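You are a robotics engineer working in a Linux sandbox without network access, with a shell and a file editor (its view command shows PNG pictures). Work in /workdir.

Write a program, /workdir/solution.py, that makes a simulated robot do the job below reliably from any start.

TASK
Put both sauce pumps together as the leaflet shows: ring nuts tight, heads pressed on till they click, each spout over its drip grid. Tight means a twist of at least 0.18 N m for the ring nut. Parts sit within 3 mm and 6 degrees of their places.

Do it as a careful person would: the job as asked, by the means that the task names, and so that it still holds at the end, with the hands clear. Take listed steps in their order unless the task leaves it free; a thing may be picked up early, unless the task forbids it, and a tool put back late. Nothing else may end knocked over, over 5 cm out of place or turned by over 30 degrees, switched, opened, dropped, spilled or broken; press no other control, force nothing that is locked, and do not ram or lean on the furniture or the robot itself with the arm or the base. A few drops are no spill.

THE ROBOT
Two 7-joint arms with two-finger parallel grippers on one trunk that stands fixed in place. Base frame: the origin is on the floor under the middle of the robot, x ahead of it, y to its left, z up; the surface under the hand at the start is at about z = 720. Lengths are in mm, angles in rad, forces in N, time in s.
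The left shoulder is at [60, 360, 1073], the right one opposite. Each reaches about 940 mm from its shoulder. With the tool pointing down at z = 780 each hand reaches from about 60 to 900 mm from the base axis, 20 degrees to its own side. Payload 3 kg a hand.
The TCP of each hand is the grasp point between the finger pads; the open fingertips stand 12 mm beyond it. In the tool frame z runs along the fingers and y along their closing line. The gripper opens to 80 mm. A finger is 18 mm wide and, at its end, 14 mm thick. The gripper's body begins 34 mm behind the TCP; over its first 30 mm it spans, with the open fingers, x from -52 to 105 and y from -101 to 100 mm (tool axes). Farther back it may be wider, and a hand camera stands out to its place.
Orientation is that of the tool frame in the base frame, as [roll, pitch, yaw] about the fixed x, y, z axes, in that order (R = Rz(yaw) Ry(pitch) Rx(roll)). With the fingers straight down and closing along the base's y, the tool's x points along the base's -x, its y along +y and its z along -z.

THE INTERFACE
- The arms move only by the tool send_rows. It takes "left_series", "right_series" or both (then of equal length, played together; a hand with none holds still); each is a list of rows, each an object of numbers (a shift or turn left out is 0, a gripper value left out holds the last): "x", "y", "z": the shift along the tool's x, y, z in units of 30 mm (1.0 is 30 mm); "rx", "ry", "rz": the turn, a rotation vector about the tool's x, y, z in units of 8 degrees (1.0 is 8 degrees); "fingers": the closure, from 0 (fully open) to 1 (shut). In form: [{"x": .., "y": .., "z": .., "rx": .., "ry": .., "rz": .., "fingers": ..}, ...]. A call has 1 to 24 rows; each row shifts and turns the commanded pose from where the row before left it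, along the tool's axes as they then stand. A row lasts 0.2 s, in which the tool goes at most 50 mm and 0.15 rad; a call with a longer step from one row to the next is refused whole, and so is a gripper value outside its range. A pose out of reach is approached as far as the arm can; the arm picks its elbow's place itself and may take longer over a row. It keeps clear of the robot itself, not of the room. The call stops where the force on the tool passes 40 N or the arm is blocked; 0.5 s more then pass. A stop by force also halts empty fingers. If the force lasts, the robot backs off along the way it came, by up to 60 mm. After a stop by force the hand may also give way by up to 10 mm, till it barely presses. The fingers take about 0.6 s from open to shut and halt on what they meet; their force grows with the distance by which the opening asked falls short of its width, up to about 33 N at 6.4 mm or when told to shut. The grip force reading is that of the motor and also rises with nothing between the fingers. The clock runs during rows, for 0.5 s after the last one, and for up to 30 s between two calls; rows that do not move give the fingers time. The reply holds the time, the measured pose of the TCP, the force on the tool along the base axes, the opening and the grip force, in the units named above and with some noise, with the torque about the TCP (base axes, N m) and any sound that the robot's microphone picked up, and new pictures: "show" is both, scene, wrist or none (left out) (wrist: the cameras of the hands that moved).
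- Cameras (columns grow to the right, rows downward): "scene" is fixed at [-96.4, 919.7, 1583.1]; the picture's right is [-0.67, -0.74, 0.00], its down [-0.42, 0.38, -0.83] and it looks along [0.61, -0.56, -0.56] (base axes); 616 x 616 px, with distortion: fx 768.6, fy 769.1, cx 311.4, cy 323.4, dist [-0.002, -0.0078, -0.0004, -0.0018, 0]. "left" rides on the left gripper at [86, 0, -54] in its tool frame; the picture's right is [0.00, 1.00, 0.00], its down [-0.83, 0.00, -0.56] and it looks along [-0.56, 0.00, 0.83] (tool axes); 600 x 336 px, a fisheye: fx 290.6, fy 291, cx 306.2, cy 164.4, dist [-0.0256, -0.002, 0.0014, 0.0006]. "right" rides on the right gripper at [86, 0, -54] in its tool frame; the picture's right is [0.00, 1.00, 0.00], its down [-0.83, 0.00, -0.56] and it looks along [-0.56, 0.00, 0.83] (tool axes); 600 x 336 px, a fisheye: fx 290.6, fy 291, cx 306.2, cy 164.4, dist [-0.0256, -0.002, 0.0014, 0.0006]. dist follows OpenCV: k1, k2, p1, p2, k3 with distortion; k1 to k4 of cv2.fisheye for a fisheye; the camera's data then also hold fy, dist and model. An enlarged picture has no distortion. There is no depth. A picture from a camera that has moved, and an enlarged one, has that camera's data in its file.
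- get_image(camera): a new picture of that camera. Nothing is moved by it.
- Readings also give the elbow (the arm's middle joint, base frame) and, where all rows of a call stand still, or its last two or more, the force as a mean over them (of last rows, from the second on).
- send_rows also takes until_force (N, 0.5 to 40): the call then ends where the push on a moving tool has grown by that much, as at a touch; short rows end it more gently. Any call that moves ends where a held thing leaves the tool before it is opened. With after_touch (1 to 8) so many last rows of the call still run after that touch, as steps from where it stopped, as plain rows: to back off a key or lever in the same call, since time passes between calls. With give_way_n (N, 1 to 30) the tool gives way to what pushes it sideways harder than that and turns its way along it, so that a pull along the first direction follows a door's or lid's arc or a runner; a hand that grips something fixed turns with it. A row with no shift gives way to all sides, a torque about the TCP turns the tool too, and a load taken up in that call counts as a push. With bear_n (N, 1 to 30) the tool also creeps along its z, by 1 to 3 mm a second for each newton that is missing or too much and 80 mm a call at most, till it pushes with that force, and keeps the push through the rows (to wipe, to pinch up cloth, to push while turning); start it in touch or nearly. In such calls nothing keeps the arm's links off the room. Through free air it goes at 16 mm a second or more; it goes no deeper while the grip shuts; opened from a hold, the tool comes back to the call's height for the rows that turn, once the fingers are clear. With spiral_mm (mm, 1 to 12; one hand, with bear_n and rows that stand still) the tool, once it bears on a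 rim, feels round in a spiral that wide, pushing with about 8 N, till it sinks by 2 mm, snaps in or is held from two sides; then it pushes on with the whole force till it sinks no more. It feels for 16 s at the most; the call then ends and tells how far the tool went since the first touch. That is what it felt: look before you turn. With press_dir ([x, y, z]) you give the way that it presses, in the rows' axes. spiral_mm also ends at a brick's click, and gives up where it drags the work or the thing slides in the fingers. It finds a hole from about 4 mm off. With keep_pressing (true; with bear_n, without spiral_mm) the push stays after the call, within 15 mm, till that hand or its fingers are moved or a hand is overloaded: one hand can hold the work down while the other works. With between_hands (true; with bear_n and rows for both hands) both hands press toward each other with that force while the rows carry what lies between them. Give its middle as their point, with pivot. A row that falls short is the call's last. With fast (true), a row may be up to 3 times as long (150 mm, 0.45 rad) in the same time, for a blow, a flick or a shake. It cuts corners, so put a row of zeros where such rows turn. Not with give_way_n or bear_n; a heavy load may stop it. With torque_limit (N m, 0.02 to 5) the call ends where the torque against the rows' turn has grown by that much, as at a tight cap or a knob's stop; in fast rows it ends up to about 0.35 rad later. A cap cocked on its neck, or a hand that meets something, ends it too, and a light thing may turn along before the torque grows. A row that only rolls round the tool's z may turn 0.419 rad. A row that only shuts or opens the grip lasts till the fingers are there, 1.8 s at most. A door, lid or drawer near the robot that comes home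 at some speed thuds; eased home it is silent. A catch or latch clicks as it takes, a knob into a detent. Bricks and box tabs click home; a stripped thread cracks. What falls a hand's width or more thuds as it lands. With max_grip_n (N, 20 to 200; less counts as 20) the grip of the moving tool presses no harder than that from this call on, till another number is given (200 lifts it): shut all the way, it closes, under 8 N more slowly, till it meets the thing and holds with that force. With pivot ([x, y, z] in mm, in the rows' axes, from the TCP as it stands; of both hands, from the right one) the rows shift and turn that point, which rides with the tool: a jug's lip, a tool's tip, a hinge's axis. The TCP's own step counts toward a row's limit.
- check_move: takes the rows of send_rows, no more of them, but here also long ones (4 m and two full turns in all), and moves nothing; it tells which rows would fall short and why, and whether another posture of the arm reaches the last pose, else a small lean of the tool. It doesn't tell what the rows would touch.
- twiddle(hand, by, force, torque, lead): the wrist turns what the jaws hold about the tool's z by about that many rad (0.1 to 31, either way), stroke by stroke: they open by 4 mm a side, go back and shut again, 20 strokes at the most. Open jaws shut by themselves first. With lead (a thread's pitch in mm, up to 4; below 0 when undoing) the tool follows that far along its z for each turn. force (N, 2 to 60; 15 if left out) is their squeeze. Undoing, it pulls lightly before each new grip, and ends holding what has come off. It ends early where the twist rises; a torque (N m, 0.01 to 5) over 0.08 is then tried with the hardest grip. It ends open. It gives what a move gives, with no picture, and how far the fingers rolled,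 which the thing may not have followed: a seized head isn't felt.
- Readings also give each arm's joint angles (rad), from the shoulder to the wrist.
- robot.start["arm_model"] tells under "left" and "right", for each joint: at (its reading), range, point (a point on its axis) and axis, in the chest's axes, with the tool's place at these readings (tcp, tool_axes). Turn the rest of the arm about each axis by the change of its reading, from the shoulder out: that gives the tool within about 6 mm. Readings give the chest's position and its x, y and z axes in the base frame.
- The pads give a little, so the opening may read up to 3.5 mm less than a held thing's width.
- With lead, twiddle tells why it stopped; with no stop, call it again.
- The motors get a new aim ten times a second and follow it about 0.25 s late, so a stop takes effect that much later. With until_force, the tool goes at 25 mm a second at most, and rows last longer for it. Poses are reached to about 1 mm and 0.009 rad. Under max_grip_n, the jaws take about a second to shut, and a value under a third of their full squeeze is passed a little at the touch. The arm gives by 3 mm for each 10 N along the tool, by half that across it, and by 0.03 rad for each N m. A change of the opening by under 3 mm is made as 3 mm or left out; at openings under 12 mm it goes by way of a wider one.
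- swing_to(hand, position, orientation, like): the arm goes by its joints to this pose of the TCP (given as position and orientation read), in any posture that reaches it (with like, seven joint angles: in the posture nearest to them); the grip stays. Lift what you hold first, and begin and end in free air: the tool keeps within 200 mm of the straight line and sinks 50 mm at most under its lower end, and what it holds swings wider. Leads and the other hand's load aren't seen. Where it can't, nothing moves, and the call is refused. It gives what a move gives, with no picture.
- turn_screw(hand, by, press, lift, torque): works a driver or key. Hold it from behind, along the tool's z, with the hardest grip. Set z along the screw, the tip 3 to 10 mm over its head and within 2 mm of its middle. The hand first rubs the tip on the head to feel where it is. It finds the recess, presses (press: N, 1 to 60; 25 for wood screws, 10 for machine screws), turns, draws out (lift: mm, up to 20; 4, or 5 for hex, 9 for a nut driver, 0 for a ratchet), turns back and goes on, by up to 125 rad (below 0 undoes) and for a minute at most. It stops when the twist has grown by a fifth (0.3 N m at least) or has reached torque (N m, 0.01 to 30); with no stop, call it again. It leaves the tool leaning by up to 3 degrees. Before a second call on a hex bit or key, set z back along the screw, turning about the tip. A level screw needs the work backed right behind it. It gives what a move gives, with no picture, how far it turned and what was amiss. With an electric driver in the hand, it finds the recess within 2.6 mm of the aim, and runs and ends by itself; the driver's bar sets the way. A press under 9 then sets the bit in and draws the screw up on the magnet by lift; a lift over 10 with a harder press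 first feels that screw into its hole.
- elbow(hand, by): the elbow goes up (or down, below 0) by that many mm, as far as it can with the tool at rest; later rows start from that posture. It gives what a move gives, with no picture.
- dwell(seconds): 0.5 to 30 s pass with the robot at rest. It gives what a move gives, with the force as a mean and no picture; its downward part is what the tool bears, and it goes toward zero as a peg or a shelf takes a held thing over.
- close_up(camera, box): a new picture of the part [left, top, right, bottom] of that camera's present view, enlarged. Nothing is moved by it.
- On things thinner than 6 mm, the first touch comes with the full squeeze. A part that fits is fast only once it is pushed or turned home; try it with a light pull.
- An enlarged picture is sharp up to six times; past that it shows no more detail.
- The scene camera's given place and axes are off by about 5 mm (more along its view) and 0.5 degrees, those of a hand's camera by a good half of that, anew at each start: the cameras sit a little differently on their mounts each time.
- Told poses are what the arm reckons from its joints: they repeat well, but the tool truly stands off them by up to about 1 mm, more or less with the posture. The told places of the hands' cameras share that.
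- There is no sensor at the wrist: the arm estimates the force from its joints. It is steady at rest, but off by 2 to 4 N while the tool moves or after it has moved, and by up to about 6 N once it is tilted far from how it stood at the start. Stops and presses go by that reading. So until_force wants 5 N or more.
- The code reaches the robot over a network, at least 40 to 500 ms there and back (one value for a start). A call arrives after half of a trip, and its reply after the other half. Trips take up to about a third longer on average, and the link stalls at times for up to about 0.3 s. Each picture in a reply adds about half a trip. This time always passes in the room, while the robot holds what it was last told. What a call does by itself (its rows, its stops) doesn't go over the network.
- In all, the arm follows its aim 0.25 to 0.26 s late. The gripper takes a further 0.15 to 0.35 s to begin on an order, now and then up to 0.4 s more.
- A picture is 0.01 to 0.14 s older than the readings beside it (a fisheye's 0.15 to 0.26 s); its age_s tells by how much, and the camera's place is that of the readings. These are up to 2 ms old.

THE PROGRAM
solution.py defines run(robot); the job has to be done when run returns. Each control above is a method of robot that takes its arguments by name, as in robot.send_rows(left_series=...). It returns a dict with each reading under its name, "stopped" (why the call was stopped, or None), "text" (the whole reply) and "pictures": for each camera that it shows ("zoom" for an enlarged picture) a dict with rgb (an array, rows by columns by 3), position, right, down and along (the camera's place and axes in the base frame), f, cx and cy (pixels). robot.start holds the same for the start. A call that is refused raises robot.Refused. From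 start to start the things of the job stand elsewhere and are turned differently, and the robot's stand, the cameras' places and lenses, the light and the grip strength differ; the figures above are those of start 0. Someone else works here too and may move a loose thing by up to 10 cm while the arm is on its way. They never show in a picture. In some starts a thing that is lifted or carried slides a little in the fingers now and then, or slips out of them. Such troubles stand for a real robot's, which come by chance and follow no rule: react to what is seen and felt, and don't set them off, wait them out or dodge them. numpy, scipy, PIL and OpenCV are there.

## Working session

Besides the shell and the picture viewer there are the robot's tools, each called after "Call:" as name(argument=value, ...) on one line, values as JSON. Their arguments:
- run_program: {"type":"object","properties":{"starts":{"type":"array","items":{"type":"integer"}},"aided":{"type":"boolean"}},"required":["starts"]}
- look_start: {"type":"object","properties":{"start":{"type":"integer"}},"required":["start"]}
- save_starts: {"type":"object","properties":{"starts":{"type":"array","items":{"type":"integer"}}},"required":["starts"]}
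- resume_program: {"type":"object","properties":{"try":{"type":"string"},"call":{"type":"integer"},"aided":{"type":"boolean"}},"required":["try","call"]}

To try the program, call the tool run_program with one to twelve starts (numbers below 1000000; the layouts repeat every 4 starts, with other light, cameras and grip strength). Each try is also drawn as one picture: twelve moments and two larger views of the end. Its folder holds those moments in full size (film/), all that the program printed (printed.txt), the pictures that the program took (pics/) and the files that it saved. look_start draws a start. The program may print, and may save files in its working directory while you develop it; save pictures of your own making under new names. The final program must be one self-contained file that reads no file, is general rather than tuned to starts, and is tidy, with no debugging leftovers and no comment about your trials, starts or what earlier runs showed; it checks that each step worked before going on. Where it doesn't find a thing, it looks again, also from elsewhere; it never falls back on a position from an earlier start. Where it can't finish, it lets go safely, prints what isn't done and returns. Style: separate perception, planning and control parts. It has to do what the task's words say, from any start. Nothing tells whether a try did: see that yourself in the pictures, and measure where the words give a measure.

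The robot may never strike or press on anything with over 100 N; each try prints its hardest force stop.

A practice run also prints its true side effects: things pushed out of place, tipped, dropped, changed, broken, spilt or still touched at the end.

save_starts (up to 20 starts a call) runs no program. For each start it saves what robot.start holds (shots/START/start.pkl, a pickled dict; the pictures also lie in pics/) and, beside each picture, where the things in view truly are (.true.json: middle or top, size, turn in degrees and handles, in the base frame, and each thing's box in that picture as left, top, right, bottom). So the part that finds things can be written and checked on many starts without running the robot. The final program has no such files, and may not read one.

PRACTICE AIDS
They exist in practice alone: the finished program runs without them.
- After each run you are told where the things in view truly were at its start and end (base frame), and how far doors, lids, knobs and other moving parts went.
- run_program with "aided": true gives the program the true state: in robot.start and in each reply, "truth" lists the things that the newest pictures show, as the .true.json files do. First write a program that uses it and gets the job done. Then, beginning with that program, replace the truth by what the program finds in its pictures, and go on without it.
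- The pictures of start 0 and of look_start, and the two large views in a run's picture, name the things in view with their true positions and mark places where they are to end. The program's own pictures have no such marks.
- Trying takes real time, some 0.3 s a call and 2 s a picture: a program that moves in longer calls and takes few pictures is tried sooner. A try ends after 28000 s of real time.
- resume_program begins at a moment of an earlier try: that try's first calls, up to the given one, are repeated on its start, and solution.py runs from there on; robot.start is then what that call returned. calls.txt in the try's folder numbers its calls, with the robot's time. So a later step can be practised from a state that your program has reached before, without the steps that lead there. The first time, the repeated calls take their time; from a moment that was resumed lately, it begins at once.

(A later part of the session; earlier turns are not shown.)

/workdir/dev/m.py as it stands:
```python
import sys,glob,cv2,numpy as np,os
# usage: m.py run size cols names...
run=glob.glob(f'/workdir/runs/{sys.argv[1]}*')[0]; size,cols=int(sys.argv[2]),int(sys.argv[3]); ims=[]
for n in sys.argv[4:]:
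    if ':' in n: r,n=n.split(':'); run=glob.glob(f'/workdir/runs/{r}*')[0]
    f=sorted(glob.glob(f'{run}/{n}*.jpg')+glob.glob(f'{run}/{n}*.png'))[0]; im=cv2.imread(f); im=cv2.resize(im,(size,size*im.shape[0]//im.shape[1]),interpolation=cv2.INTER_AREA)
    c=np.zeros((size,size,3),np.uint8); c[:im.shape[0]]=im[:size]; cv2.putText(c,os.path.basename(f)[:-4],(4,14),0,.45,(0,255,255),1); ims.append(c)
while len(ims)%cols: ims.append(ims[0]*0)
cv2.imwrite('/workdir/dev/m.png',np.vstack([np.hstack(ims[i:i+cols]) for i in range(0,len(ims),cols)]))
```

```bash
cd /workdir; cat src/h_job.py
```

```text
# ======================================================================================
# CONTROL 3: fitting a part
# ======================================================================================

CLUTCH_GRIP, TIGHT_TORQUE, STOP_TORQUE = 20, 0.25, 0.38
LEAST_TURN, TEST_TURN, MOST_STROKES = 800, 24, 26


class Fitting:
    """One step of the leaflet on one pump, from fetching the part to checking its place."""

    def __init__(self, bench, pump, step):
        self.bench, self.scene, self.pump, self.step = bench, bench.scene, pump, step
        self.guide, self.fast, self.turned = pump.parts[step.guide], False, 0
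        self.hand = self.part = self.transfer = self.spin = self.landing = None

    def carry_out(self):
        if self.step.name in self.pump.parts:
            self.take_hold_again()
        elif not self.bring():
            return self.check()
        self.fasten()
        self.bench.let_go(self.hand, self.part)
        self.check()

    def bring(self):
        """Brings the part to its stop, and returns whether it is still held; it may have fallen the last of the way."""
        self.fetch()
        try:
            self.line_up()
            self.insert()
        except Slip:
            if np.linalg.norm((self.part.pose.p - self.place(0, self.guide).p)[:2]) > 15:
                raise
            self.hand.open(self.hand.gape)
            self.part.pose = self.place(self.step.stop, self.guide)
        held, self.hand.load, self.landing = self.hand.load is not None, None, self.part.pose @ self.transfer.grasp
        self.part.pose, self.part.seat = self.place(self.step.rest, self.guide), self.pump.seat(self.step, self.step.rest)
        self.pump.parts[self.step.name] = self.part
        return held

    def place(self, height, base):
        return self.pump.pose(self.step, height, base) @ self.spin

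    def over(self, height):
        """The tool's pose that has the load on its way in, at that height."""
        return self.hand.holding(self.place(height, self.guide))

    def fetch(self):
        passed = [self.guide] if self.step.guide == "plunger" else []
        goal = Goal(self.pump.pose(self.step, self.step.stop, self.guide), passed)
        self.transfer = self.bench.fetch(self.step.kinds[self.pump.tint], goal)
        self.hand, self.part, self.spin = self.transfer.hand, self.transfer.part, goal.pose.inverse() @ self.transfer.goal
        self.bench.target, self.fast, self.turned = self.transfer.goal @ self.transfer.grasp, not self.step.fastened, 0

    def see_guide(self, views, reach):
        """Corrects the guide's place from views, and returns whether they show it."""
        pose, score = refit(self.guide, views, self.scene, reach)
        note("guide", Part(self.guide.kind, pose), views[-1], self.scene.bodies(self.guide), self.guide.pose, score)  #dev
        if score > GOOD_MATCH:
            self.scene.put(self.guide, pose.at_height(self.guide.pose.p[2]))
        return score > GOOD_MATCH

    def line_up(self):
        """Brings the part over its way in, seeing both in the same pictures from ever nearer."""
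        hand, mouth, seen, views = self.hand, self.step.mouth, False, []
        self.bench.travel(hand, self.over(mouth + 70))
        for gap in (70, 38, 8):
            hand.trim(self.over(mouth + gap), 1.2 if gap < 70 else 3)
            both = np.vstack([self.part.outline(), self.guide.outline(self.guide.shape.height - 30)])
            view = hand.photograph(None if gap == 70 or self.guide is self.scene.station else both)
            self.bench.check_load(hand, view, 9 if gap == 70 else 6)
            view.screens.append(Body(self.part.shape, self.part.pose))
            views.append(view)
            seen |= self.see_guide(views[-2:], 2 if seen else 6)
            if gap < 70 and not seen:
                self.scene.forget(self.scene.station)
                raise Setback(f"the {self.guide.kind.name} does not show where it should")
            self.check_room()
        hand.trim(self.over(mouth + 3))

    def check_room(self):
        """Makes sure that the hand can still take the part to its stop, if that has slid in the fingers."""
        slide, passed = self.hand.hold @ self.transfer.grasp, [self.guide] * (self.step.guide == "plunger")
        if slide.distance(Pose()) > 3 or slide.angle(Pose()) > 4:
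            if hand_cost(self.hand, self.over(self.step.stop), Relief(self.scene, self.part, *passed)) == np.inf:
                raise Setback(f"the {self.part.kind.name} has slid too far in the fingers")

    def lower(self):
        """Lowers the part, slowly where it may touch, and returns whether it got to its stop."""
        hand, step = self.hand, self.step
        legs = [(step.mouth - 6, 1.0), (step.stop + 5, 3.0)] if step.mouth - step.stop > 12 else []
        legs.append((step.stop - 5 * step.lands, 1.0))
        touched = any(hand.feel(self.over(height), pace) for height, pace in legs if self.over(height).p[2] < hand.pose.p[2])
        if not touched and hand.pose.p[2] > self.over(step.stop + 1).p[2]:
            touched = hand.feel(self.over(step.stop), 1.0)
        short = hand.pose.p[2] - self.over(step.stop).p[2]
        note("lowered", step.name, touched, "short %.1f" % short, hand.force)  #dev
        return short < (3.5 if step.lands else 1.5)

    def insert(self):
        """Takes the part down to its stop, feeling round for the way in if it catches."""
        if not self.lower():
            self.hand.press(8, spiral_mm=3)
            self.scene.put(self.guide, self.guide.pose.shifted((self.hand.pose.p - self.over(0).p) * [1, 1, 0]))
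            if not self.lower():
                raise Setback(f"the {self.part.kind.name} does not go to its place")

    def take_hold_again(self):
        """Grips the part once more as it was gripped when it landed."""
        self.hand.open(self.transfer.width + 2 * FINGER_PLAY)
        self.bench.travel(self.hand, self.landing.raised(50))
        self.hand.trim(self.landing.raised(35))
        if self.hand.feel(self.landing.raised(-2), 3.0):
            raise Setback(f"the fingers met something beside the {self.part.kind.name}")

    def fasten(self):
        if self.step.fastened:
            self.hand.shut(self.transfer.width, FULL_GRIP)
        if self.part.kind is NUT:
            self.screw_down()
        elif self.part.kind in HEADS.values():
            self.press_on()

    def screw_down(self):
        """Turns the nut down with a light grip, which slips before the thread is strained.

        Once the nut seems tight, slow turns with the full grip have to bear that out."""
        hand, centre, start, signs = self.hand, self.part.pose.p, self.landing, 0
        hand.press(5, rows=3)
        for stroke in range(MOST_STROKES):
            new_signs = self.twist(centre, TEST_TURN, 1) if signs else self.twist(centre, NUT.stroke, 6)
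            signs = signs + new_signs if new_signs and self.turned > LEAST_TURN else 0
            self.fast = signs >= 4
            if self.fast:
                return
            hand.orbit(start.turned(about("z", wrap(hand.pose.yaw - start.yaw)), centre), start, centre, 6)
            if not stroke:
                start = self.deepest(start)
            hand.trim(start, 0.9)
            hand.shut(self.transfer.width, FULL_GRIP if signs else CLUTCH_GRIP)
        raise Setback("the ring nut does not come tight")

    def deepest(self, pose):
        """The pose, lowered till the open hand's palm nearly touches the plunger's stem."""
        self.hand.feel(pose.raised(-6), 0.5)
        note("deepest", self.hand.pose.p[2] - self.scene.height, pose.p[2] - self.scene.height)  #dev
        return pose.at_height(self.hand.pose.p[2] + 0.4)

    def twist(self, centre, turn, pace):
        """Turns the nut on and lets it go. Returns 2 if its torque stopped the hand, 1 if that was high, else 0."""
        hand, start = self.hand, self.hand.aim
        stopped = hand.orbit(start, start.turned(about("z", -turn), centre), centre, pace, torque_limit=STOP_TORQUE)
        self.turned, torque = self.turned + turn, hand.moment[2]
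        hand.open(hand.gape)
        note("twist", turn, "%.2f - %.2f" % (torque, hand.moment[2]))  #dev
        return 2 if stopped else int(torque - hand.moment[2] > TIGHT_TORQUE)

    def press_on(self):
        """Turns the spout to the front and presses the head ever harder, till it clicks; else it is taken off again."""
        hand, error = self.hand, wrap(self.place(0, self.guide).yaw - self.part.pose.yaw)
        if abs(error) > 2:
            hand.move(hand.pose.turned(about("z", error), self.part.pose.p))
        hand.clicked = self.fast
        for force in (12, 18, 24, 30, 30):
            if not hand.clicked:
                hand.press(force, rows=5)
        if not hand.clicked:
            hand.glide([hand.pose.raised(-10)], 0.5)
        note("clicked", hand.clicked, hand.pose.p[2] - self.landing.p[2])  #dev
        hand.press(3, rows=3)
        self.fast = hand.clicked or hand.feel(hand.pose.raised(25), 1.0, force=25)
        if not self.fast:
            self.undo()
            hand.load = self.part
            raise Setback("the head does not click")

    def undo(self):
        """Takes note that the part is not fitted after all."""
        del self.pump.parts[self.step.name]
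        self.part.seat = None

    def review(self, view):
        """Whether a view shows the part, and whether at its place, measured from the datum in the same picture."""
        part, known = self.part, self.pump.parts[self.step.datum]
        datum = Part(known.kind, known.pose)
        datum.seat, (datum.pose, score) = known.seat, refit(known, [view], self.scene, 6)
        note("datum", datum, view, self.scene.bodies(known), known.pose, score)  #dev
        if known is self.scene.station and score > 0.75:
            self.scene.put(known, datum.pose.at_height(known.pose.p[2]))
        place = self.place(self.step.rest, datum if score > GOOD_MATCH else known)
        if part.kind in (BALL, SPRING):
            seen = score > GOOD_MATCH and (holds_ball(datum, view) if part.kind is BALL else holds_spring(datum, place, view))
            return seen, seen
        score = find_near(part, place, view, self.scene.bodies())
        note("review", part, view, self.scene.bodies(), place, score)  #dev
        return score > GOOD_MATCH, score > FIRM_MATCH and sits_at(part, place, view)

    def check(self):
        """Looks at the part, from several sides if need be. If it is amiss, the step is set up to be done again."""
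        hand, part, datum, sights, found = self.hand, self.part, self.pump.parts[self.step.datum], [], None
        inside = part.kind in (BALL, SPRING)
        for span in (190, 150, 240):
            if inside:
                self.bench.look_at(hand, datum.pose.apply(80 * UP), slant=10 * (part.kind is SPRING), span=span - 40)
            else:
                self.bench.look_at(hand, part.middle, slant=45, span=span + 50 * (datum.kind is STATION), avoid=sights)
            shown = datum.outline(80) if inside else np.vstack([part.outline(), datum.outline(datum.shape.height - 30)])
            view = hand.photograph(None if datum.kind is STATION else shown)
            seen, right = self.review(view)
            found, part.pose = part.pose if seen else found, self.place(self.step.rest, self.guide)
            if right and self.fast:
                return
            sights.append(unit(part.middle - view.camera.p))
        part.pose = found or part.pose
        if not found or not self.step.fastened:
            self.undo()
        if not found:
            self.scene.forget(part)
        raise Setback(f"the {part.kind.name} is not seen at its place")


# ======================================================================================
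# THE JOB
# ======================================================================================

ATTEMPTS = 8


class Job:
    """The leaflet's steps in their order, each on both pumps."""

    def __init__(self, robot):
        self.bench, self.pumps = Bench(robot), []

    def find_pumps(self):
        views, scene = self.bench.survey(), self.bench.scene
        if scene.station is None:
            raise Setback("the sauce station is nowhere to be seen")
        self.pumps = [Pump(scene.station, side, scene.label_tint(views, side)) for side in (1, -1)]

    def persist(self, fitting):
        """Carries a step out, taking it up anew after each setback, and returns whether it is done."""
        self.bench.scene.mishaps = []
        for attempt in range(ATTEMPTS):
            try:
                if attempt:
                    self.bench.free_hands()
                    self.bench.seek(SURVEY_TURNS[(attempt - 1) % len(SURVEY_TURNS)])
                fitting.carry_out()
                return True
            except Setback as setback:
                note("SETBACK", setback)  #dev
                if self.bench.target and not isinstance(setback, Slip):
                    self.bench.scene.mishaps.append(self.bench.target)
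                print(f"{fitting.step.name} of the {fitting.pump.tint} pump: {setback}")
        self.bench.free_hands()
        return False

    def work(self):
        """Takes each pump as far as it will go."""
        if not self.pumps:  #dev
            self.find_pumps()  #dev
        self.find_pumps()  #final
        for step, pump in itertools.product(LEAFLET, self.pumps):
            checkpoint(self) if pump.to_do[:1] == [step] else 0  #dev
            if pump.to_do[:1] == [step] and self.persist(Fitting(self.bench, pump, step)):
                pump.to_do.remove(step)
        checkpoint(self)  #dev

    def withdraw(self):
        """Lets go of everything and takes the hands clear."""
        if any(pump.to_do for pump in self.pumps):
            self.bench.free_hands()
        for hand in self.bench.hands:
            self.bench.park(hand)

    def report(self):
        left = [f"{step.name} of the {pump.tint} pump" for pump in self.pumps for step in pump.to_do]
        if left or not self.pumps:
            return "Not done: " + (", ".join(left) or "everything") + "."
        return "Both pumps are put together."


def run(robot):
    job = Job(robot)
    for phase in (job.work, job.withdraw):
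        try:
            phase()
        except Setback as setback:
            print(f"Stopped: {setback}.")
    print(job.report())
```

```bash
cd /workdir; cat src/g_bench.py src/f_control.py
```

```text
# ======================================================================================
# CONTROL 2: looking at, taking and bringing things
# ======================================================================================

REST_PLACE = np.array([430.0, 450.0, 1060.0])
SURVEY = {"right": [((740, -100, 730), 400, 0, -10), ((770, 90, 750), 400, 30, 12), ((740, -60, 730), 400, -25, 5)],
          "left": [((730, 30, 740), 400, -20, 0), ((780, 190, 770), 350, 35, 18), ((760, 190, 750), 380, 0, -14),
                   ((780, 220, 770), 350, -45, 8), ((750, 470, 730), 400, 0, -10), ((750, 470, 730), 400, 28, 8)]}
SURVEY_TURNS = (0, 30, -30, 15, -15)


class Bench:
    """Both hands at work on the scene. origin is where the last part was picked up, target the tool's pose
    for the work in hand."""

    def __init__(self, robot):
        self.hands, self.scene = [Hand(robot, "right"), Hand(robot, "left")], Scene()
        self.origin = self.target = None

    def go(self, hand, goal):
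        """Takes a hand to a pose, over whatever stands between."""
        if self.scene.ground is None:
            return hand.swing(goal)
        trip, hand.parked = (hand.arm, Relief(self.scene, hand.load), hand.pose, goal, hand.outline()), False
        way = plan_carry(*trip) if hand.load else []
        note("carry", len(way), np.array([hand.load and (pose @ hand.hold).p[2] - self.scene.height for pose in way[::3]]).round()) if hand.load else 0  #dev
        if way:
            return hand.move(*way)
        way = plan_way(*trip)
        if way:
            if hand.pose.distance(way[0]) > 3:
                hand.move(way[0])
            hand.swing(way[1])
        if hand.pose.distance(goal) > 3 or not way:
            hand.move(goal)

    def park(self, hand):
        if not hand.parked:
            self.go(hand, Pose(REST_PLACE * [1, hand.arm.sign, 1], tool_rotation(0, 0)))
            hand.parked = True

    def travel(self, hand, goal):
        """Takes a hand to a pose with the other one out of the way."""
        self.park(self.hands[hand is self.hands[0]])
        self.go(hand, goal)

    def look_at(self, hand, point, like=None, **wishes):
        """Brings a hand to where its camera sees the point."""
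        pose = plan_look(hand.arm, point, Relief(self.scene, hand.load), hand.pose.R if like is None else like, **wishes)
        if pose is None:
            raise Setback(f"the {hand.side} camera has no way to look at a part")
        self.travel(hand, pose)

    def look_round(self, hand, turn):
        """Views of the hand's share of the bench, from a series of poses turned by so many degrees."""
        views = []
        for point, span, yaw, tilt in SURVEY[hand.side]:
            attitude = tool_rotation(yaw + turn, tilt)
            self.travel(hand, Pose(point - attitude @ (LENS + span * hand.lens.axis), attitude))
            views.append(hand.photograph())
        return views

    def survey(self):
        """Looks the bench over with both cameras till everything is found, and returns the last views."""
        for turn in SURVEY_TURNS:
            views = []
            for hand in self.hands:
                own = self.look_round(hand, turn)
                if not turn:
                    align_on_fingers(own, hand.opening)
                views += own
            self.scene.discover(views, [(hand.mount, Pose(hand.mount.p)) for hand in self.hands])
            note("survey", [kind.name for kind, _ in self.scene.missing()], self.scene.height, views)  #dev
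            if not self.scene.missing():
                break
        return views

    def seek(self, turn):
        """Looks for what is missing: from several sides where it was last seen, then all over the bench.

        Doubtful sightings count only once there is nowhere else to look."""
        scene, views, found = self.scene, [], []
        near, scene.last_seen = scene.last_seen, None
        while near is not None and scene.missing() and len(views) < 4:
            hand = min(self.hands, key=lambda hand: np.linalg.norm(near - hand.arm.shoulder) + 60 * hand.parked)
            self.look_at(hand, near, span=340, avoid=[unit(near - view.camera.p) for view in views])
            views.append(hand.photograph())
            if len(views) > 1:
                found = scene.recover(views, near[:2] - 130, near[:2] + 130)
        if scene.missing():
            views, (low, high) = [view for hand in self.hands for view in self.look_round(hand, turn)], scene.area
            scene.admit(found + scene.recover(views, low - [0, 100], high + [40, 100]))

    def confirm(self, part, view, reach):
        """Corrects a standing part's pose from a view, if it is within reach of where it is thought to be."""
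        before = part.pose
        score = find_standing(part, view, self.scene, reach)
        note("confirm", part, view, self.scene.bodies(), before, score)  #dev
        if score < part.kind.sure - 0.1:
            self.scene.forget(part)
            raise Setback(f"the {part.kind.name} is not where it was")

    def take(self, transfer):
        """Picks a part up."""
        hand, part = transfer.hand, transfer.part
        self.target = part.pose @ transfer.grasp
        self.look_at(hand, part.middle, self.target.R, span=240)
        self.confirm(part, hand.photograph(), 5)
        hand.open(transfer.width + 2 * FINGER_PLAY)
        rise = depth_of_grasp(part, part.pose @ transfer.grasp) + 20
        self.travel(hand, (part.pose @ transfer.grasp).raised(rise))
        self.confirm(part, hand.photograph(part.outline()), 3)
        grasp = part.pose @ transfer.grasp
        hand.trim(grasp.raised(rise - 10), 1.0)
        try:
            if hand.feel(grasp, 4.0):
                raise Setback(f"the fingers met something beside the {part.kind.name}")
            hand.trim(grasp, 0.8)
            hand.shut(transfer.width)
        except Setback:
            self.scene.forget(part)
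            raise
        hand.carry(part)
        hand.hold, self.origin = hand.hold.shifted([0, -hand.hold.p[1], 0]), part.pose
        hand.move(hand.pose.raised(30))

    def check_load(self, hand, view, reach):
        """Corrects where the load lies in the hand, if the view shows enough of it."""
        part = hand.load
        if view.exposure(part, self.scene.bodies()) > 0.3:
            before = part.pose  #dev
            score = find_in_hand(part, view, self.scene.bodies(part), reach)
            note("in hand", part, view, self.scene.bodies(), before, score)  #dev
            hand.carry(part)

    def let_go(self, hand, part):
        """Opens the fingers a little and draws them up clear of the part."""
        hand.open(hand.gape)
        hand.move(hand.pose.raised(max(depth_of_grasp(part, hand.pose), 10) + 25))

    def set_down(self, hand, spot):
        """Stands the load on a spot."""
        part, self.target = hand.load, hand.holding(spot)
        self.travel(hand, hand.holding(spot.raised(25)))
        self.check_load(hand, hand.photograph(part.outline()), 9)
        hand.trim(hand.holding(spot.raised(6)), 0.7)
        hand.feel(hand.holding(spot.raised(-4)), 1.0)
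        self.let_go(hand, part)
        part.pose = spot
        self.confirm(part, hand.photograph(part.outline()), 5)

    def fetch(self, kind, goal):
        """Takes up a part of that kind in a way that suits the goal, and returns that transfer."""
        for _ in range(8):
            routes = {part: plan_move(self.hands, self.scene, part, goal) for part in self.scene.loose(kind)}
            if not routes:
                raise Setback(f"no {kind.name} is to be seen")
            part, route = min(routes.items(), key=lambda item: route_cost(item[1]))
            note("route", route)  #dev
            if not np.isfinite(route_cost(route)):
                self.scene.forget(part)
                break
            self.take(route[0])
            if len(route) == 1:
                return route[0]
            self.set_down(route[0].hand, route[0].goal)
        raise Setback(f"there is no way to bring the {kind.name} to its place")

    def free_hands(self):
        """Draws the hands up out of the work and puts back what they hold."""
        for hand in self.hands:
            if hand.slipped:
                self.scene.forget(hand.load)
            if hand.slipped or not hand.load:
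                hand.open(hand.gape)
            rise = min(Relief(self.scene, hand.load).top + 10 - hand.pose.apply(hand.outline())[:, 2].min(), 100)
            if rise > 0:
                hand.move(hand.arm.within_reach(hand.pose.raised(rise)))
            if hand.load:
                self.set_down(hand, plan_put_back(hand, self.scene, self.origin))


# ======================================================================================
# CONTROL 1: one hand
# ======================================================================================

ROWS_PER_CALL, SHIFT_UNIT, TURN_UNIT = 24, 30.0, math.radians(8)
TOUCH_FORCE, FULL_GRIP, SQUEEZE = 7.0, 200, 4.5


class Setback(Exception):
    """Something has not gone as planned, and the step has to be taken up anew."""


class Slip(Setback):
    """The load has left the fingers."""


class Refusal(Setback):
    """The robot has refused a call."""


def row_between(start, end):
    step = start.inverse() @ end
    values = np.r_[step.p / SHIFT_UNIT, rotation_vector(step.R) / TURN_UNIT]
    return dict(zip(("x", "y", "z", "rx", "ry", "rz"), values.tolist()))


class Hand:
    """An arm with its gripper, its camera and the part that it holds (load, at hold in the tool's frame).

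    pose is where the tool is read to be, aim where it is reckoned to have been sent; gape is how far the
    fingers were last opened, grip how far apart they were when they last shut."""

    def __init__(self, robot, side):
        self.robot, self.side, self.arm = robot, side, Arm(robot.start, side)
        self.load, self.hold, self.slipped, self.parked, self.clicked = None, None, False, False, False
        self.read(robot.start)
        self.aim, self.gape, self.grip = self.pose, FULL_OPENING, 0.0
        picture = robot.start["pictures"][side]
        told = self.pose.inverse() @ camera_pose(picture)
        self.lens, self.mount = Pose(LENS, told.R), Pose(told.p - LENS)
        self.focal, self.centre = picture["f"], np.array([picture["cx"], picture["cy"]])
        self.frame = np.array(np.shape(picture["rgb"])[1::-1])

    def read(self, reply):
        position, orientation, self.opening, force, moment = (
            reply[f"{self.side}_{name}"] for name in ("position", "orientation", "grip_width", "contact_force", "moment"))
        self.pose = Pose(position, Rotation.from_euler("xyz", orientation).as_matrix())
        self.force, self.moment = np.array(force), np.array(moment)
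        self.clicked |= any(sound in reply["text"].partition("heard")[2] for sound in ("snap", "click"))
        if self.load:
            self.load.pose = self.pose @ self.hold

    def order(self, control, **arguments):
        """Calls one of the robot's motions and returns why it was stopped, if it was."""
        try:
            reply = control(**arguments)
        except self.robot.Refused as refusal:
            raise Refusal(f"the {self.side} arm refused a move: {refusal}") from refusal
        self.read(reply)
        if self.load and not self.slipped and (self.opening < self.grip - 2 or "left the tool" in reply["text"]):
            self.aim, self.slipped = self.pose, True
            raise Slip(f"the {self.load.kind.name} slipped out of the fingers")
        return reply["stopped"]

    def send(self, rows, **options):
        return self.order(self.robot.send_rows, **{self.side + "_series": rows}, **options)

    def follow(self, poses, **options):
        """Takes the tool through the poses, a row for each."""
        for first in range(0, len(poses), ROWS_PER_CALL):
            leg = [self.aim] + poses[first:first + ROWS_PER_CALL]
            stopped = self.send([row_between(start, end) for start, end in zip(leg, leg[1:])], **options)
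            drifted = stopped or options or self.pose.distance(leg[-1]) > 3
            self.aim = self.pose if drifted else leg[-1].towards(self.pose, 0.35)
            if stopped:
                return stopped
        return None

    def glide(self, goals, step=30.0, **options):
        """Goes straight from pose to pose, by up to that many millimetres a row."""
        poses = []
        for start, end in zip([self.aim] + goals, goals):
            count = math.ceil(max(start.distance(end) / step, start.angle(end) / 6.5, 1))
            poses += [start.towards(end, (row + 1) / count) for row in range(count)]
        return self.follow(poses, **options)

    def move(self, *goals):
        """Goes straight from pose to pose through free air."""
        if self.glide(list(goals), 36):
            raise Setback(f"the {self.side} hand met something on its way")

    def trim(self, goal, tolerance=0.6):
        """Goes to a pose and corrects what the arm's friction leaves over, unless the tool bears on something."""
        free = self.force
        for _ in range(3):
            off = self.pose.distance(goal) > tolerance or self.pose.angle(goal) > 0.6 * tolerance
            if off and np.linalg.norm(self.force - free) < TOUCH_FORCE:
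                self.move(goal)
        if self.pose.distance(goal) > 4 or self.pose.angle(goal) > 3:
            raise Setback(f"the {self.side} hand does not get where it is sent")

    def feel(self, goal, step=2.0, force=TOUCH_FORCE):
        """Creeps towards a pose and returns whether it touched something."""
        return bool(self.glide([goal], step, until_force=force))

    def press(self, force, rows=1, **options):
        """Bears straight down with that force."""
        self.send([{}] * rows, bear_n=force, press_dir=(-self.pose.R[2]).tolist(), **options)
        self.aim = self.pose

    def orbit(self, start, end, centre, pace, **options):
        """Goes from one pose to another round the upright through centre, by so many degrees a row."""
        turn = wrap(end.yaw - start.yaw)
        shares = np.linspace(0, 1, math.ceil(abs(turn) / pace - 0.01) + 1)[1:]
        return self.follow([start.turned(about("z", share * turn), centre) for share in shares], **options)

    def swing(self, goal, splits=2):
        """Goes by the joints to a pose, in the arm's best posture; in halves, if they find no way there at once."""
        self.parked, like = False, np.radians(self.arm.joints(goal.p, goal.R)).tolist()
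        try:
            stopped = self.order(self.robot.swing_to, hand=self.side, position=goal.p.tolist(), like=like,
                                 orientation=Rotation.from_matrix(goal.R).as_euler("xyz").tolist())
        except Refusal:
            if not splits:
                return self.move(goal)
            self.swing(self.arm.halfway(self.pose, goal), splits - 1)
            return self.swing(goal, splits - 1)
        self.aim = self.pose if stopped else goal
        if stopped:
            raise Setback(f"the {self.side} hand met something on its way")

    def settle(self):
        for _ in range(4):
            before = self.pose
            self.send([{}])
            if self.pose.distance(before) < 0.25:
                return

    def open(self, gape):
        self.load, self.slipped, self.gape = None, False, min(gape, FULL_OPENING)
        if abs(self.opening - self.gape) > 1.5:
            self.send([{"fingers": 1 - self.gape / FULL_OPENING}])

    def shut(self, width, force=None):
        """Grips something of that width: with a given force, or else by shutting just enough to hold it."""
        least = 0 if force else width - SQUEEZE
        self.send([{"fingers": 1 - least / FULL_OPENING}], max_grip_n=force or FULL_GRIP)
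        self.grip = self.opening
        if abs(self.grip - width) > SQUEEZE - 1.3:
            raise Setback(f"the {self.side} fingers shut to {self.grip:.0f} mm on a part of {width:.0f} mm")

    def carry(self, part):
        """Takes note of where the part lies in the hand."""
        self.load, self.hold = part, self.pose.inverse() @ part.pose

    def holding(self, pose):
        """The tool's pose that has the load at this pose."""
        return pose @ self.hold.inverse()

    def outline(self):
        """Points on the hand and its load, in the tool's frame."""
        points = [finger_shape(round(self.opening)).skin(10.0), PALM.skin(20.0)]
        return np.vstack(points + ([self.hold.apply(self.load.shape.skin(8.0))] if self.load else []))

    def photograph(self, points=None):
        """An enlarged view of the points, or of the whole middle of the camera's picture."""
        self.settle()
        middle, half = self.frame / 2, self.frame[1] / 2
        if points is not None:
            local = (self.pose @ self.mount @ self.lens).local(points)
            angles = np.arctan2(np.linalg.norm(local[:, :2], axis=1), local[:, 2])
            pixels = np.clip(self.centre + self.focal * angles[:, None] * unit(local[:, :2]), 0, self.frame)
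            half = min(max(np.ptp(pixels, axis=0).max() / 2 + 8, self.frame[0] / 12), half)
            middle = np.clip((pixels.min(0) + pixels.max(0)) / 2, half, self.frame - half)
        reply = self.robot.close_up(camera=self.side, box=[int(edge) for edge in (*(middle - half), *(middle + half))])
        return View(reply["pictures"]["zoom"], self.pose, self.opening, self.mount)
```

```bash
cd /workdir; cat src/b_models.py; cat dev/env.py dev/tail.py
```

```text
# ======================================================================================
# MODELS: the station, the parts and the hand. Each part's frame is under its middle.
# ======================================================================================

WELL_X, WELL_Y, STATION_TOP = 29.0, 58.0, 92.0
SEAT_X, APRON_TOP = -58.0, 8.0
LABEL_X, LABEL_Z = -29.2, 60.3


def station_shape():
    front, back, apron, half, wall = -29, 87, -87, 116, 9
    walls = [((front, front + wall), (-half, half)), ((back - wall, back), (-half, half)),
             ((front, back), (-wall, wall)), ((front, back), (half - wall, half)), ((front, back), (wall - half, -half))]
    shape = Shape([Box(x, y, (0, STATION_TOP)) for x, y in walls] + [Box((apron, back), (-half, half), (0, APRON_TOP))])
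    shape.rectangle((front, back), (-half, half), STATION_TOP)
    shape.line((apron, -half, APRON_TOP - 0.3), (apron, half, APRON_TOP - 0.3), 0.5)
    for side in (-1, 1):
        shape.solids.append(Box((SEAT_X - 24, SEAT_X + 24), side * WELL_Y + np.array([-29, 29]), (APRON_TOP, 14)))
        shape.rectangle((front + wall, back - wall), (side * wall, side * (half - wall)), STATION_TOP)
        shape.line((apron, side * half, APRON_TOP), (front, side * half, APRON_TOP), 0.5)
        shape.line((front, side * half, APRON_TOP), (front, side * half, STATION_TOP))
        shape.loop([(LABEL_X, side * WELL_Y + y, LABEL_Z + z) for y, z in ((-45, -20), (45, -20), (45, 20), (-45, 20))])
    return shape


def grid_shape():
    shape = Shape([Box((-20, 20), (-25, 25), (0, 15))]).rectangle((-20, 20), (-25, 25), 1)
    for x, y in itertools.product((-20, 20), (-25, 25)):
        shape.line((0.96 * x, y, 1), (0.96 * x, y, 10), 0.5).line((0, y, 15.1), (x, y, 15.1), 1.5)
    for y, side in itertools.product(np.linspace(-23.1, 23.1, 8), (-1, 1)):
        shape.line((20 * side, y - 1.5, 15.2), (20 * side, y + 1.5, 15.2))
        shape.line((-19, y + 2 * side, 15.1), (19, y + 2 * side, 15.1), 0.3)
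    return shape


def lid_shape():
    shape = Shape([Box((-55, 55), (-55, 55), (7, 10)), Box((-48, 48), (-48, 48), (0, 7)),
                   Tube(20.6, (10, 29.5), 16.5), Tube(20.6, (29.5, 31), 18)])
    shape.rectangle((-55, 55), (-55, 55), 10).rectangle((-55, 55), (-55, 55), 7, 0.5)
    return shape.ring(20.6, 31, 0.5).ring(18, 31, 0.5).ring(16.5, 29.5).ring(20.6, 10, 0.5).wall(20.6, (10, 19), 0.5)


def barrel_shape():
    shape = Shape([Tube(14.7, (0, 1.3)), Tube(16, (1.3, 80), 12.85), Tube(19.5, (80, 90.5), 12.85),
                   Tube(18.5, (90.5, 92), 14.35)])
    shape.ring(16, 1.3).wall(16, (1.3, 80)).ring(19.5, 80).wall(19.5, (80, 91))
    return shape.ring(19.5, 91).ring(18.5, 92, 0.5).ring(14.35, 92, 0.5).ring(12.85, 90.5)


def ball_shape():
    return Shape([Tube(5.6, (2.4, 13.6))]).sphere(7.9, 8)


def spring_shape():
    shape = Shape([Tube(11.7, (0, 47), 10.2), Tube(10.1, (47, 50), 10)]).wall(11.75, (3, 46))
    for z in range(8, 44, 5):
        shape.ring(11.75, z, 0.15)
    return shape.wire(11, (48.7, 48.7), (0, 1)).ring(11.8, 0.7)


def coil_shape(phase):
    """The spring's wire, for one of the ways in which the spring may be turned."""
    shape = Shape([Tube(9, (0, 46))]).wire(11, (1, 1), (0, 1), 3).wire(11, (49, 49), (0, 1), 3)
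    return shape.wire(11, (1, 49), (phase, phase + 9))


def plunger_shape():
    shape = Shape([Tube(12.5, (0, 11.5)), Tube(6, (11.5, 76.5)), Tube(4.5, (76.5, 78))])
    shape.ring(12.5, 0.4).ring(12.5, 11.5).wall(12.5, (0.4, 11.5)).ring(6, 11.5, 0.5).wall(6, (11.5, 76.5))
    return shape.ring(6, 76.5).ring(4.5, 78, 0.5)


def nut_shape():
    shape = Shape([Tube(26, (0, 24.5), 6.45), Tube(24.5, (24.5, 26), 7.55)]).ring(26, 0).wall(26, (0, 24.5))
    return shape.ring(26, 24.5).ring(24.5, 26, 0.5).ring(7.55, 26).ring(6.45, 24.9)


def collar_shape():
    shape = Shape([Tube(11, (0, 10.8), 6.35), Tube(10.8, (10.8, 12), 7.55)]).ring(11, 0.3).wall(11, (0.3, 11.7))
    return shape.ring(11, 11.8).ring(7.55, 12, 0.5).ring(6.35, 10.8)


def head_shape():
    shape = Shape([Tube(19, (1.2, 24.8)), Tube(17.6, (0, 26)), Box((0, 93.6), (-5.6, 5.6), (10.6, 19.3)),
                   Box((84, 92), (-4, 4), (0, 10.6))])
    shape.ring(19, 1.2).wall(19, (1.2, 24.8)).ring(19, 24.8, 0.5).ring(17.6, 26, 0.5)
    return shape.rectangle((0, 93.6), (-5.6, 5.6), 19.3).rectangle((0, 93.6), (-5.6, 5.6), 10.6)


def cross_of(x, y, z):
    return (x, 0, z), (-x, 0, z), (0, y, z), (0, -y, z)


@dataclass(eq=False)
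class Kind:
    name: str
    shape: Shape
    tint: str           # its colour
    core: tuple         # points of it that show that colour from all sides
    period: int = 0     # the turn (degrees) after which it looks the same; 0 if it is round
    stand: float = 0    # how high above the mat it waits
    lying: float = 0    # its lean (degrees) when it has toppled, if it can; at a right angle, either end may be its top
    sure: float = 0.48  # the match of its edges above which it counts as seen
    floor: float = 0    # how far down on it the fingertips reach
    ledge: float = 9    # how far from a fingertip's middle that depth is measured
    widths: tuple = ()  # what the fingers span along its y and, if it has flat sides, along its x
    waist: float = 0    # what they span halfway up, if that is less
    stroke: int = 0     # the turn (degrees) by which a hand screws it down at a time
    looks: tuple = ()   # finer shapes, of which one shows it as it is seen from close by

    def stances(self):
        """Its poses over a point of the ground: as it waits, and as it may end up after a fall."""
        turn = about("y", self.lying)
        fallen = Pose([-(turn @ self.shape.middle)[0], 0, -(self.shape.skin() @ turn[2]).min()], turn)
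        return [Pose(self.stand * UP)] + [Pose()] * bool(self.stand) + [fallen] * bool(self.lying)


SAUCE_TINTS = ("red", "yellow")
STATION = Kind("station", station_shape(), "sauce", period=360,
               core=tuple((LABEL_X, y, LABEL_Z + z) for y in (-92, 92, -24, 24) for z in (13, -13)))
GRID = Kind("drip grid", grid_shape(), "dark", cross_of(13, 17, 8), period=180, floor=4.5, widths=(50, 40))
LID = Kind("lid", lid_shape(), "dark", tuple(itertools.product((-44, 44, 0), (-44, 44), [9])), period=90,
           floor=12, widths=(41.2,))
BARREL = Kind("barrel", barrel_shape(), "not mat", (*cross_of(14, 14, 84), *cross_of(11, 11, 12)), lying=87.5,
              floor=81.5, widths=(39,), waist=32)
BALL = Kind("ball", ball_shape(), "blue", ((0, 0, 8),), stand=7, floor=4.5, ledge=2, widths=(16,))
SPRING = Kind("spring", spring_shape(), "busy", ((0, 0, 25), (0, 0, 10), (0, 0, 40)), lying=90, sure=0.35,
              floor=32, widths=(24,), looks=tuple(coil_shape(phase / 8) for phase in range(8)))
NUT = Kind("ring nut", nut_shape(), "dark", cross_of(18, 18, 13), sure=0.55, floor=15, ledge=0, widths=(52,), stroke=80)
COLLAR = Kind("portion collar", collar_shape(), "light", cross_of(9, 9, 11), lying=90, sure=0.55, floor=2.5, widths=(22,))
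PLUNGERS = {tint: Kind(tint + " plunger", plunger_shape(), tint, ((0, 0, 6), (0, 0, 40), (0, 0, 70)), lying=95.7,
                       floor=54, widths=(12,)) for tint in SAUCE_TINTS}
HEADS = {tint: Kind(tint + " head", head_shape(), tint, ((80, 0, 15), (45, 0, 15), *cross_of(13, 13, 13)), period=360,
                    floor=5, widths=(38,)) for tint in SAUCE_TINTS}
INVENTORY = [(LID, 2), (BARREL, 2), (NUT, 2), (GRID, 2)] + [(kind, 1) for kind in (*HEADS.values(), *PLUNGERS.values())]
INVENTORY += [(BALL, 2), (COLLAR, 2), (SPRING, 2)]
TALLEST_PART = 92.0
BALL_CUP = Shape([Tube(15, (-7, -4)), Tube(8.5, (-4, 1.5))])
TOP_COIL = Shape([Tube(10.1, (47, 50), 10)]).wire(11, (48.7, 48.7), (0, 1))

FINGERTIP, FINGER_HALF_WIDTH, FULL_OPENING = 12.0, 9.0, 80.0
LENS = np.array([86.0, 0.0, -54.0])


@functools.lru_cache(maxsize=None)
def finger_shape(opening):
    """Both fingers in the tool's frame."""
    inner, across = opening / 2, (-FINGER_HALF_WIDTH, FINGER_HALF_WIDTH)
    return Shape([box for side in (-1, 1) for box in (
        Box(across, (side * inner, side * (inner + 15)), (-9, FINGERTIP)),
        Box((-10.5, 10.5), (side * (inner + 3), side * (inner + 27)), (-34, -9)))])


def pad_shape(opening):
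    """The edges of the finger pads that their own camera sees best."""
    shape = Shape([Box((-1, 1), (-1, 1), (20, 22))])
    for side in (-1, 1):
        inner, outer, back, rim = side * (opening / 2 + np.array([2.5, 7.0, 5.9, 9.2]))
        shape.line((9, rim, -6), (9, rim, 6)).line((8, back, -9), (-6, back, -9))
        shape.line((9, inner, 8), (9, outer, 8)).line((-9, inner, -6.6), (-9, outer, -6.6))
    return shape


PALM = Shape([Box((-18, 18), (-102, 102), (-50, -34)), Box((-25, 25), (-102, 102), (-75, -50)),
              Box((-32, 32), (-102, 102), (-105, -75)),
              Box((-52, -30), (-16, 16), (-85, -45)), Box((28, 80), (-12, 12), (-100, -70)),
              Box((74, 112), (-14, 14), (-84, -58)), Box((82, 101), (-14, 14), (-58, -47)), Tube(48, (-200, -105))])
import glob,pickle,json,time,sys
for _f in sorted(glob.glob('/workdir/src/[a-y]_*.py')): exec(compile(open(_f).read(),_f,'exec'))
from mont import montage
np.set_printoptions(precision=2,suppress=True,linewidth=170)
def draw(view,bodies,others=(),scale=1,color=(0,255,0)):
    im=cv2.resize(view.rgb[...,::-1].copy(),None,fx=scale,fy=scale,interpolation=cv2.INTER_CUBIC)
    for b in bodies:
        P,T,w=view.edges(b,others,5/view.scale(b.middle))
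        for u in view.project(P):
            u=(u+.5)*scale-.5; cv2.circle(im,(int(u[0]*16),int(u[1]*16)),10,color,-1,cv2.LINE_AA,4)
    return im
def truth(s): return json.load(open(glob.glob(f'/workdir/shots/{s}/pics/*scene*.true.json')[0]))['things']
def survey_views(s):
    mounts={'left':Pose(),'right':Pose()}; V=[]
    for n in (4,8,11,15,18,21,25,28,31):
        d=pickle.load(open(f'/workdir/runs/010_start{s}/v{n:03d}.pkl','rb')); h=d['cam']; st=d['state']
        tp=Pose(st[h+'_position'],Rotation.from_euler('xyz',st[h+'_orientation']).as_matrix())
        s0=pickle.load(open(f'/workdir/shots/{s}/start.pkl','rb')); lens=Pose(s0[h+'_position'],Rotation.from_euler('xyz',s0[h+'_orientation']).as_matrix()).local(s0['pictures'][h]['position'])
        tp=tp.shifted(d['pic']['position']-tp.apply(lens)); V.append(View(d['pic'],tp,80,mounts[h]))
    return V,mounts

KINDS={k.name:k for k in [STATION]+[k for k,_ in INVENTORY]}

def layout(i):
    P,g=pickle.load(open(f'/workdir/dev/lay{i}.pkl','rb')); sc=Scene(); P=[Part(KINDS[n],Pose(p,R)) for n,p,R in P]; sc.station,sc.parts,sc.ground=P[0],P[1:],g; return sc

exec(open('/workdir/dev/tail.py').read().split('def checkpoint')[0].replace('isinstance(o, Spy)','False'))
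def note(*a): pass
def case(run,name):
    d=_Unpick(open(glob.glob(f'/workdir/runs/{run}*/{name}*.pkl')[0],'rb')).load(); v=d['view']; pic=v['picture']; pic['rgb']=cv2.imread(v['file'])[...,::-1].copy()
    d['view']=View(pic,v['tool'],v['opening'],v['mount']); return d
def job_at(run,n): return _Unpick(open(glob.glob(f'/workdir/runs/{run}*/job{n:04d}.pkl')[0],'rb')).load()
def survey_of(run,k=0):
    raw=_Unpick(open(sorted(glob.glob(f'/workdir/runs/{run}*/survey*.pkl'))[k],'rb')).load(); mounts={}; V=[]
    for pic,tool,opening,mid in raw:
        pic=dict(pic); pic['rgb']=cv2.imread(pic['file'])[...,::-1].copy(); V.append(View(pic,tool,opening,mounts.setdefault(mid,Pose())))
    return V,list(mounts.values())
def errors(scene,lay):
    out=[]
    for t in truth(lay):
        c=np.array(t['centre'])[:2]; P=[p for p in [scene.station]+scene.parts if p.kind.name.split()[-1]==t['name'].split()[-1] and 'head' not in p.kind.name]
        if P:
            e=min((p.pose.p[:2]-c for p in P),key=np.linalg.norm); out.append((t['name'],e))
    return out
def full_views(run,calls,job):
    """views of whole-frame pictures rebuilt from the saved camera data"""
    d=glob.glob(f'/workdir/runs/{run}*')[0]; V=[]
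    for n,side in calls:
        if os.path.exists(f'{d}/v{n:04d}.pkl'):
            v=_Unpick(open(f'{d}/v{n:04d}.pkl','rb')).load(); pic=v['picture']; pic['rgb']=cv2.imread(v['file'])[...,::-1].copy(); V.append(View(pic,v['tool'],v['opening'],v['mount'])); continue
        hand=job.bench.hands[side=='l']
        k=sorted(glob.glob(d+'/p*_zoom.jpg')).index(f'{d}/p{n:04d}_zoom.jpg'); pic=json.load(open(sorted(glob.glob(d+'/pics/*_zoom.json'),key=lambda f:int(os.path.basename(f).split('_')[0]))[k])); pic['rgb']=cv2.imread(f'{d}/p{n:04d}_zoom.jpg')[...,::-1].copy()
        raw=[r for r in _Unpick(open(sorted(glob.glob(d+'/survey*.pkl'))[0],'rb')).load()][0 if side=='r' else -1]
        rel=raw[1].R.T@camera_pose(raw[0]).R; cam=camera_pose(pic); R=cam.R@rel.T
        told=raw[1].local(raw[0]['position'])
        V.append(View(pic,Pose(cam.p-R@told,R),60,hand.mount))
    return V


# ---------------- development harness ----------------
import os, pickle, time, traceback, copyreg, sys
np.set_printoptions(precision=2, suppress=True, linewidth=200)
DEV = dict(n=0, t=0.0, pic=0, base=0)
_KINDS = {k.name: k for k in [STATION] + [k for k, _ in INVENTORY]}
_LOG = None


def log(*a):
    global _LOG
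    _LOG = _LOG or open('log.txt', 'a', buffering=1)
    print(f"[{DEV['n']}|{DEV['t']:.0f}]", *a, file=_LOG)


def _draw(view, body, others, before):
    im = view.rgb[..., ::-1].copy()
    for pose, col in ((body.pose, (0, 255, 0)),):
        b = Body(body.shape, pose)
        P, T, w = view.edges(b, [o for o in others if o is not body], 7 / view.scale(b.middle))
        for u in view.project(P):
            cv2.circle(im, (int(u[0] * 16), int(u[1] * 16)), 12, col, -1, cv2.LINE_AA, 4)
    return im


def note(what, *a):
    if what == 'route':
        for T in a[0]:
            p, q = T.part.pose @ T.grasp, T.goal @ T.grasp
            log('  route', T.part.kind.name, T.hand.side, 'cost %.1f tilt %.0f yaw %.0f->%.0f' % (T.cost, np.degrees(np.arcsin(-T.grasp.R[2, 0])), wrap(p.yaw + 180), wrap(q.yaw + 180)), 'to', T.goal.p.round())
    elif what == 'survey':
        log('* survey', *a[:2])
        with open(f"survey{DEV['n']:04d}.pkl", 'wb') as f:
            _Pick(f).dump([v.raw for v in a[2]])
    elif len(a) >= 5 and isinstance(a[1], View):
        body, view, others, before, score = a[:5]
        DEV['pic'] += 1
        name = f"o{DEV['n']:04d}_{DEV['pic'] % 10}"
        cv2.imwrite(name + '.jpg', _draw(view, body, others, before), [1, 92])
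        d = body.pose.p - before.p
        r = np.degrees(rotation_vector(body.pose.R @ before.R.T))
        log(f'* {what} {body.kind.name} {score:.2f} at', body.pose.p.round(1), 'moved', d.round(1), 'turned', r.round(1), 'lean %.1f' % body.pose.lean, name, *a[5:])
        with open(name + '.pkl', 'wb') as f:
            _Pick(f).dump(dict(body=body, before=before, others=list(others), view=_slim(view)))
    else:
        log('*', what, *a)


def _slim(view):
    c = view.tool @ view.lens
    return dict(picture=dict(jpg=cv2.imencode('.png', view.rgb)[1] if False else None, position=c.p, right=c.R[:, 0], down=c.R[:, 1], along=c.R[:, 2], f=view.focal, cx=view.centre[0], cy=view.centre[1]),
                file=getattr(view, 'file', None), tool=view.tool, opening=view.screens[0].shape.solids[0].high[1] * -2, mount=view.mount)


_view_init = View.__init__


def _init(self, picture, *a):
    _view_init(self, picture, *a)
    self.file = picture.get('file')
    self.raw = ({k: v for k, v in picture.items() if k != 'rgb'}, a[0], a[1], 'left' if a[0].p[1] > -999 and a[2] is DEV.get('left_mount') else id(a[2]))


View.__init__ = _init


_photograph = Hand.photograph


def _photo(self, *a):
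    view = _photograph(self, *a)
    with open(f"v{DEV['n']:04d}.pkl", 'wb') as f:
        _Pick(f).dump(_slim(view))
    return view


Hand.photograph = _photo


class _Pick(pickle.Pickler):
    def persistent_id(self, o):
        if isinstance(o, Kind): return ('kind', o.name)
        if isinstance(o, Step): return ('step', LEAFLET.index(o))
        if isinstance(o, Spy): return ('robot', 0)
        if isinstance(o, Shape):
            for k in _KINDS.values():
                if k.shape is o: return ('shape', k.name)
        if isinstance(o, type) and globals().get(o.__name__) is o and o.__module__ == Pose.__module__: return ('class', o.__name__)
        return None


class _Unpick(pickle.Unpickler):
    def persistent_load(self, i):
        return {'step': lambda: LEAFLET[i[1]], 'kind': lambda: _KINDS[i[1]], 'shape': lambda: _KINDS[i[1]].shape, 'robot': lambda: DEV.get('robot'), 'class': lambda: globals()[i[1]]}[i[0]]()


def checkpoint(job, tag=''):
    with open(f"job{DEV['n']:04d}.pkl", 'wb') as f:
        _Pick(f).dump(job)
    log('==== checkpoint', 18 - sum(len(p.to_do) for p in job.pumps), tag, 'call', DEV['n'], 'real %.0f cpu %.0f' % (time.time() - DEV['t0'], time.process_time()))


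class Spy:
    def __init__(self, robot):
        self.r, self.start, self.Refused = robot, robot.start, robot.Refused

    def __getattr__(self, name):
        def call(**k):
            try:
                r = getattr(self.r, name)(**k)
            except self.r.Refused as e:
                log('REFUSED', name, e); raise
            DEV['n'] += 1
            DEV['t'] = r.get('time', DEV['t'])
            for key, pic in (r.get('pictures') or {}).items():
                pic['file'] = os.path.abspath(f"p{DEV['n']:04d}_{key}.jpg")
                cv2.imwrite(pic['file'], np.asarray(pic['rgb'])[..., ::-1], [1, 97])
            h = k.get('hand') or ('left' if 'left_series' in k else 'right' if 'right_series' in k else None)
            if h:
                rows = k.get(h + '_series', [])
                opts = {a: b for a, b in k.items() if a not in ('hand', 'position', 'orientation', 'like', h + '_series')}
                if rows and 'fingers' in rows[-1]: opts['fingers'] = round(rows[-1]['fingers'], 2)
                extra = ' | '.join(l for l in r['text'].split('\n') if l and not l.startswith(('time', 'left_', 'right_', 'chest', 'stopped', 'hardest')) and 'joints allow' not in l)
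                if rows != [{}] or extra or r['stopped']:
                    log(name[:5], h[0], len(rows), opts or '', np.array(r[h + '_position']), 'F', np.array(r[h + '_contact_force']), 'M', np.array(r[h + '_moment']), 'w', r[h + '_grip_width'],
                        'STOP:' + r['stopped'] if r['stopped'] else '', extra, np.array(r[h + '_joint angles']).round(1) if name == 'swing_to' or len(rows) > 8 and not opts else '')
            return r
        return call


_run = run


def run(robot):
    DEV['t0'] = time.time()
    spy = DEV['robot'] = Spy(robot)
    try:
        if RESUME:
            with open(RESUME, 'rb') as f:
                job = _Unpick(f).load()
            DEV['n'] = int(RESUME[-8:-4])
            if hasattr(job, 'done'):
                for k, p in enumerate(job.pumps): p.to_do = LEAFLET[(job.done + 1 - k) // 2:]
                for h in job.bench.hands: h.slipped = False
                for p in job.bench.scene.bodies(): p.pose.R = Rotation.from_matrix(p.pose.R).as_matrix()
                del job.done
            exec(RESUME_CODE or 'job.work()', globals(), dict(job=job))
        else:
            _run(spy)
    except Exception:
        log(traceback.format_exc()); print(traceback.format_exc()[-600:])
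    log('END real %.0f cpu %.0f' % (time.time() - DEV['t0'], time.process_time()))
    print('\n' * 1200)
```

```bash
cd /workdir; ls runs/027_start41 | head -30; python3 dev/m.py 027_start41 500 4 o0413_5 o0449_4 o0452_5 o0455_6; grep -h "blueness" runs/0*/log.txt | awk '{print $NF}' | sort -n | uniq -c | head -50; grep -h "coil" runs/02*/log.txt | awk '{print $NF}' | sort -n | uniq -c | head -30
```

```text
calls.txt
film
film.png
job0035.pkl
job0064.pkl
job0138.pkl
job0173.pkl
job0259.pkl
job0321.pkl
job0378.pkl
job0413.pkl
job0713.pkl
job0754.pkl
job0789.pkl
job0900.pkl
job0935.pkl
job1045.pkl
log.txt
o0039_1.jpg
o0039_1.pkl
o0043_2.jpg
o0043_2.pkl
o0050_3.jpg
o0050_3.pkl
o0050_4.jpg
o0050_4.pkl
o0053_5.jpg
o0053_5.pkl
o0053_6.jpg
o0053_6.pkl
      1 1.14
      2 1.15
      1 1.18
      3 1.20
      1 1.21
      1 1.22
      1 1.23
      2 1.24
      1 1.25
      1 1.26
      3 1.27
      3 1.28
      6 1.29
      2 1.30
      6 1.31
      1 1.32
      2 1.33
      3 1.34
      2 1.35
      1 1.36
      3 1.37
      2 1.40
      4 1.41
      1 1.43
      1 1.45
      1 1.49
      2 1.50
      1 0.75
      2 0.77
      1 0.78
      1 0.79
      5 0.80
      1 0.81
      2 0.82
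      1 0.83
      4 0.84
      6 0.85
      3 0.86
      3 0.87
      4 0.88
      6 0.89
      1 0.90
      2 0.91
      4 0.92
      1 0.94
```

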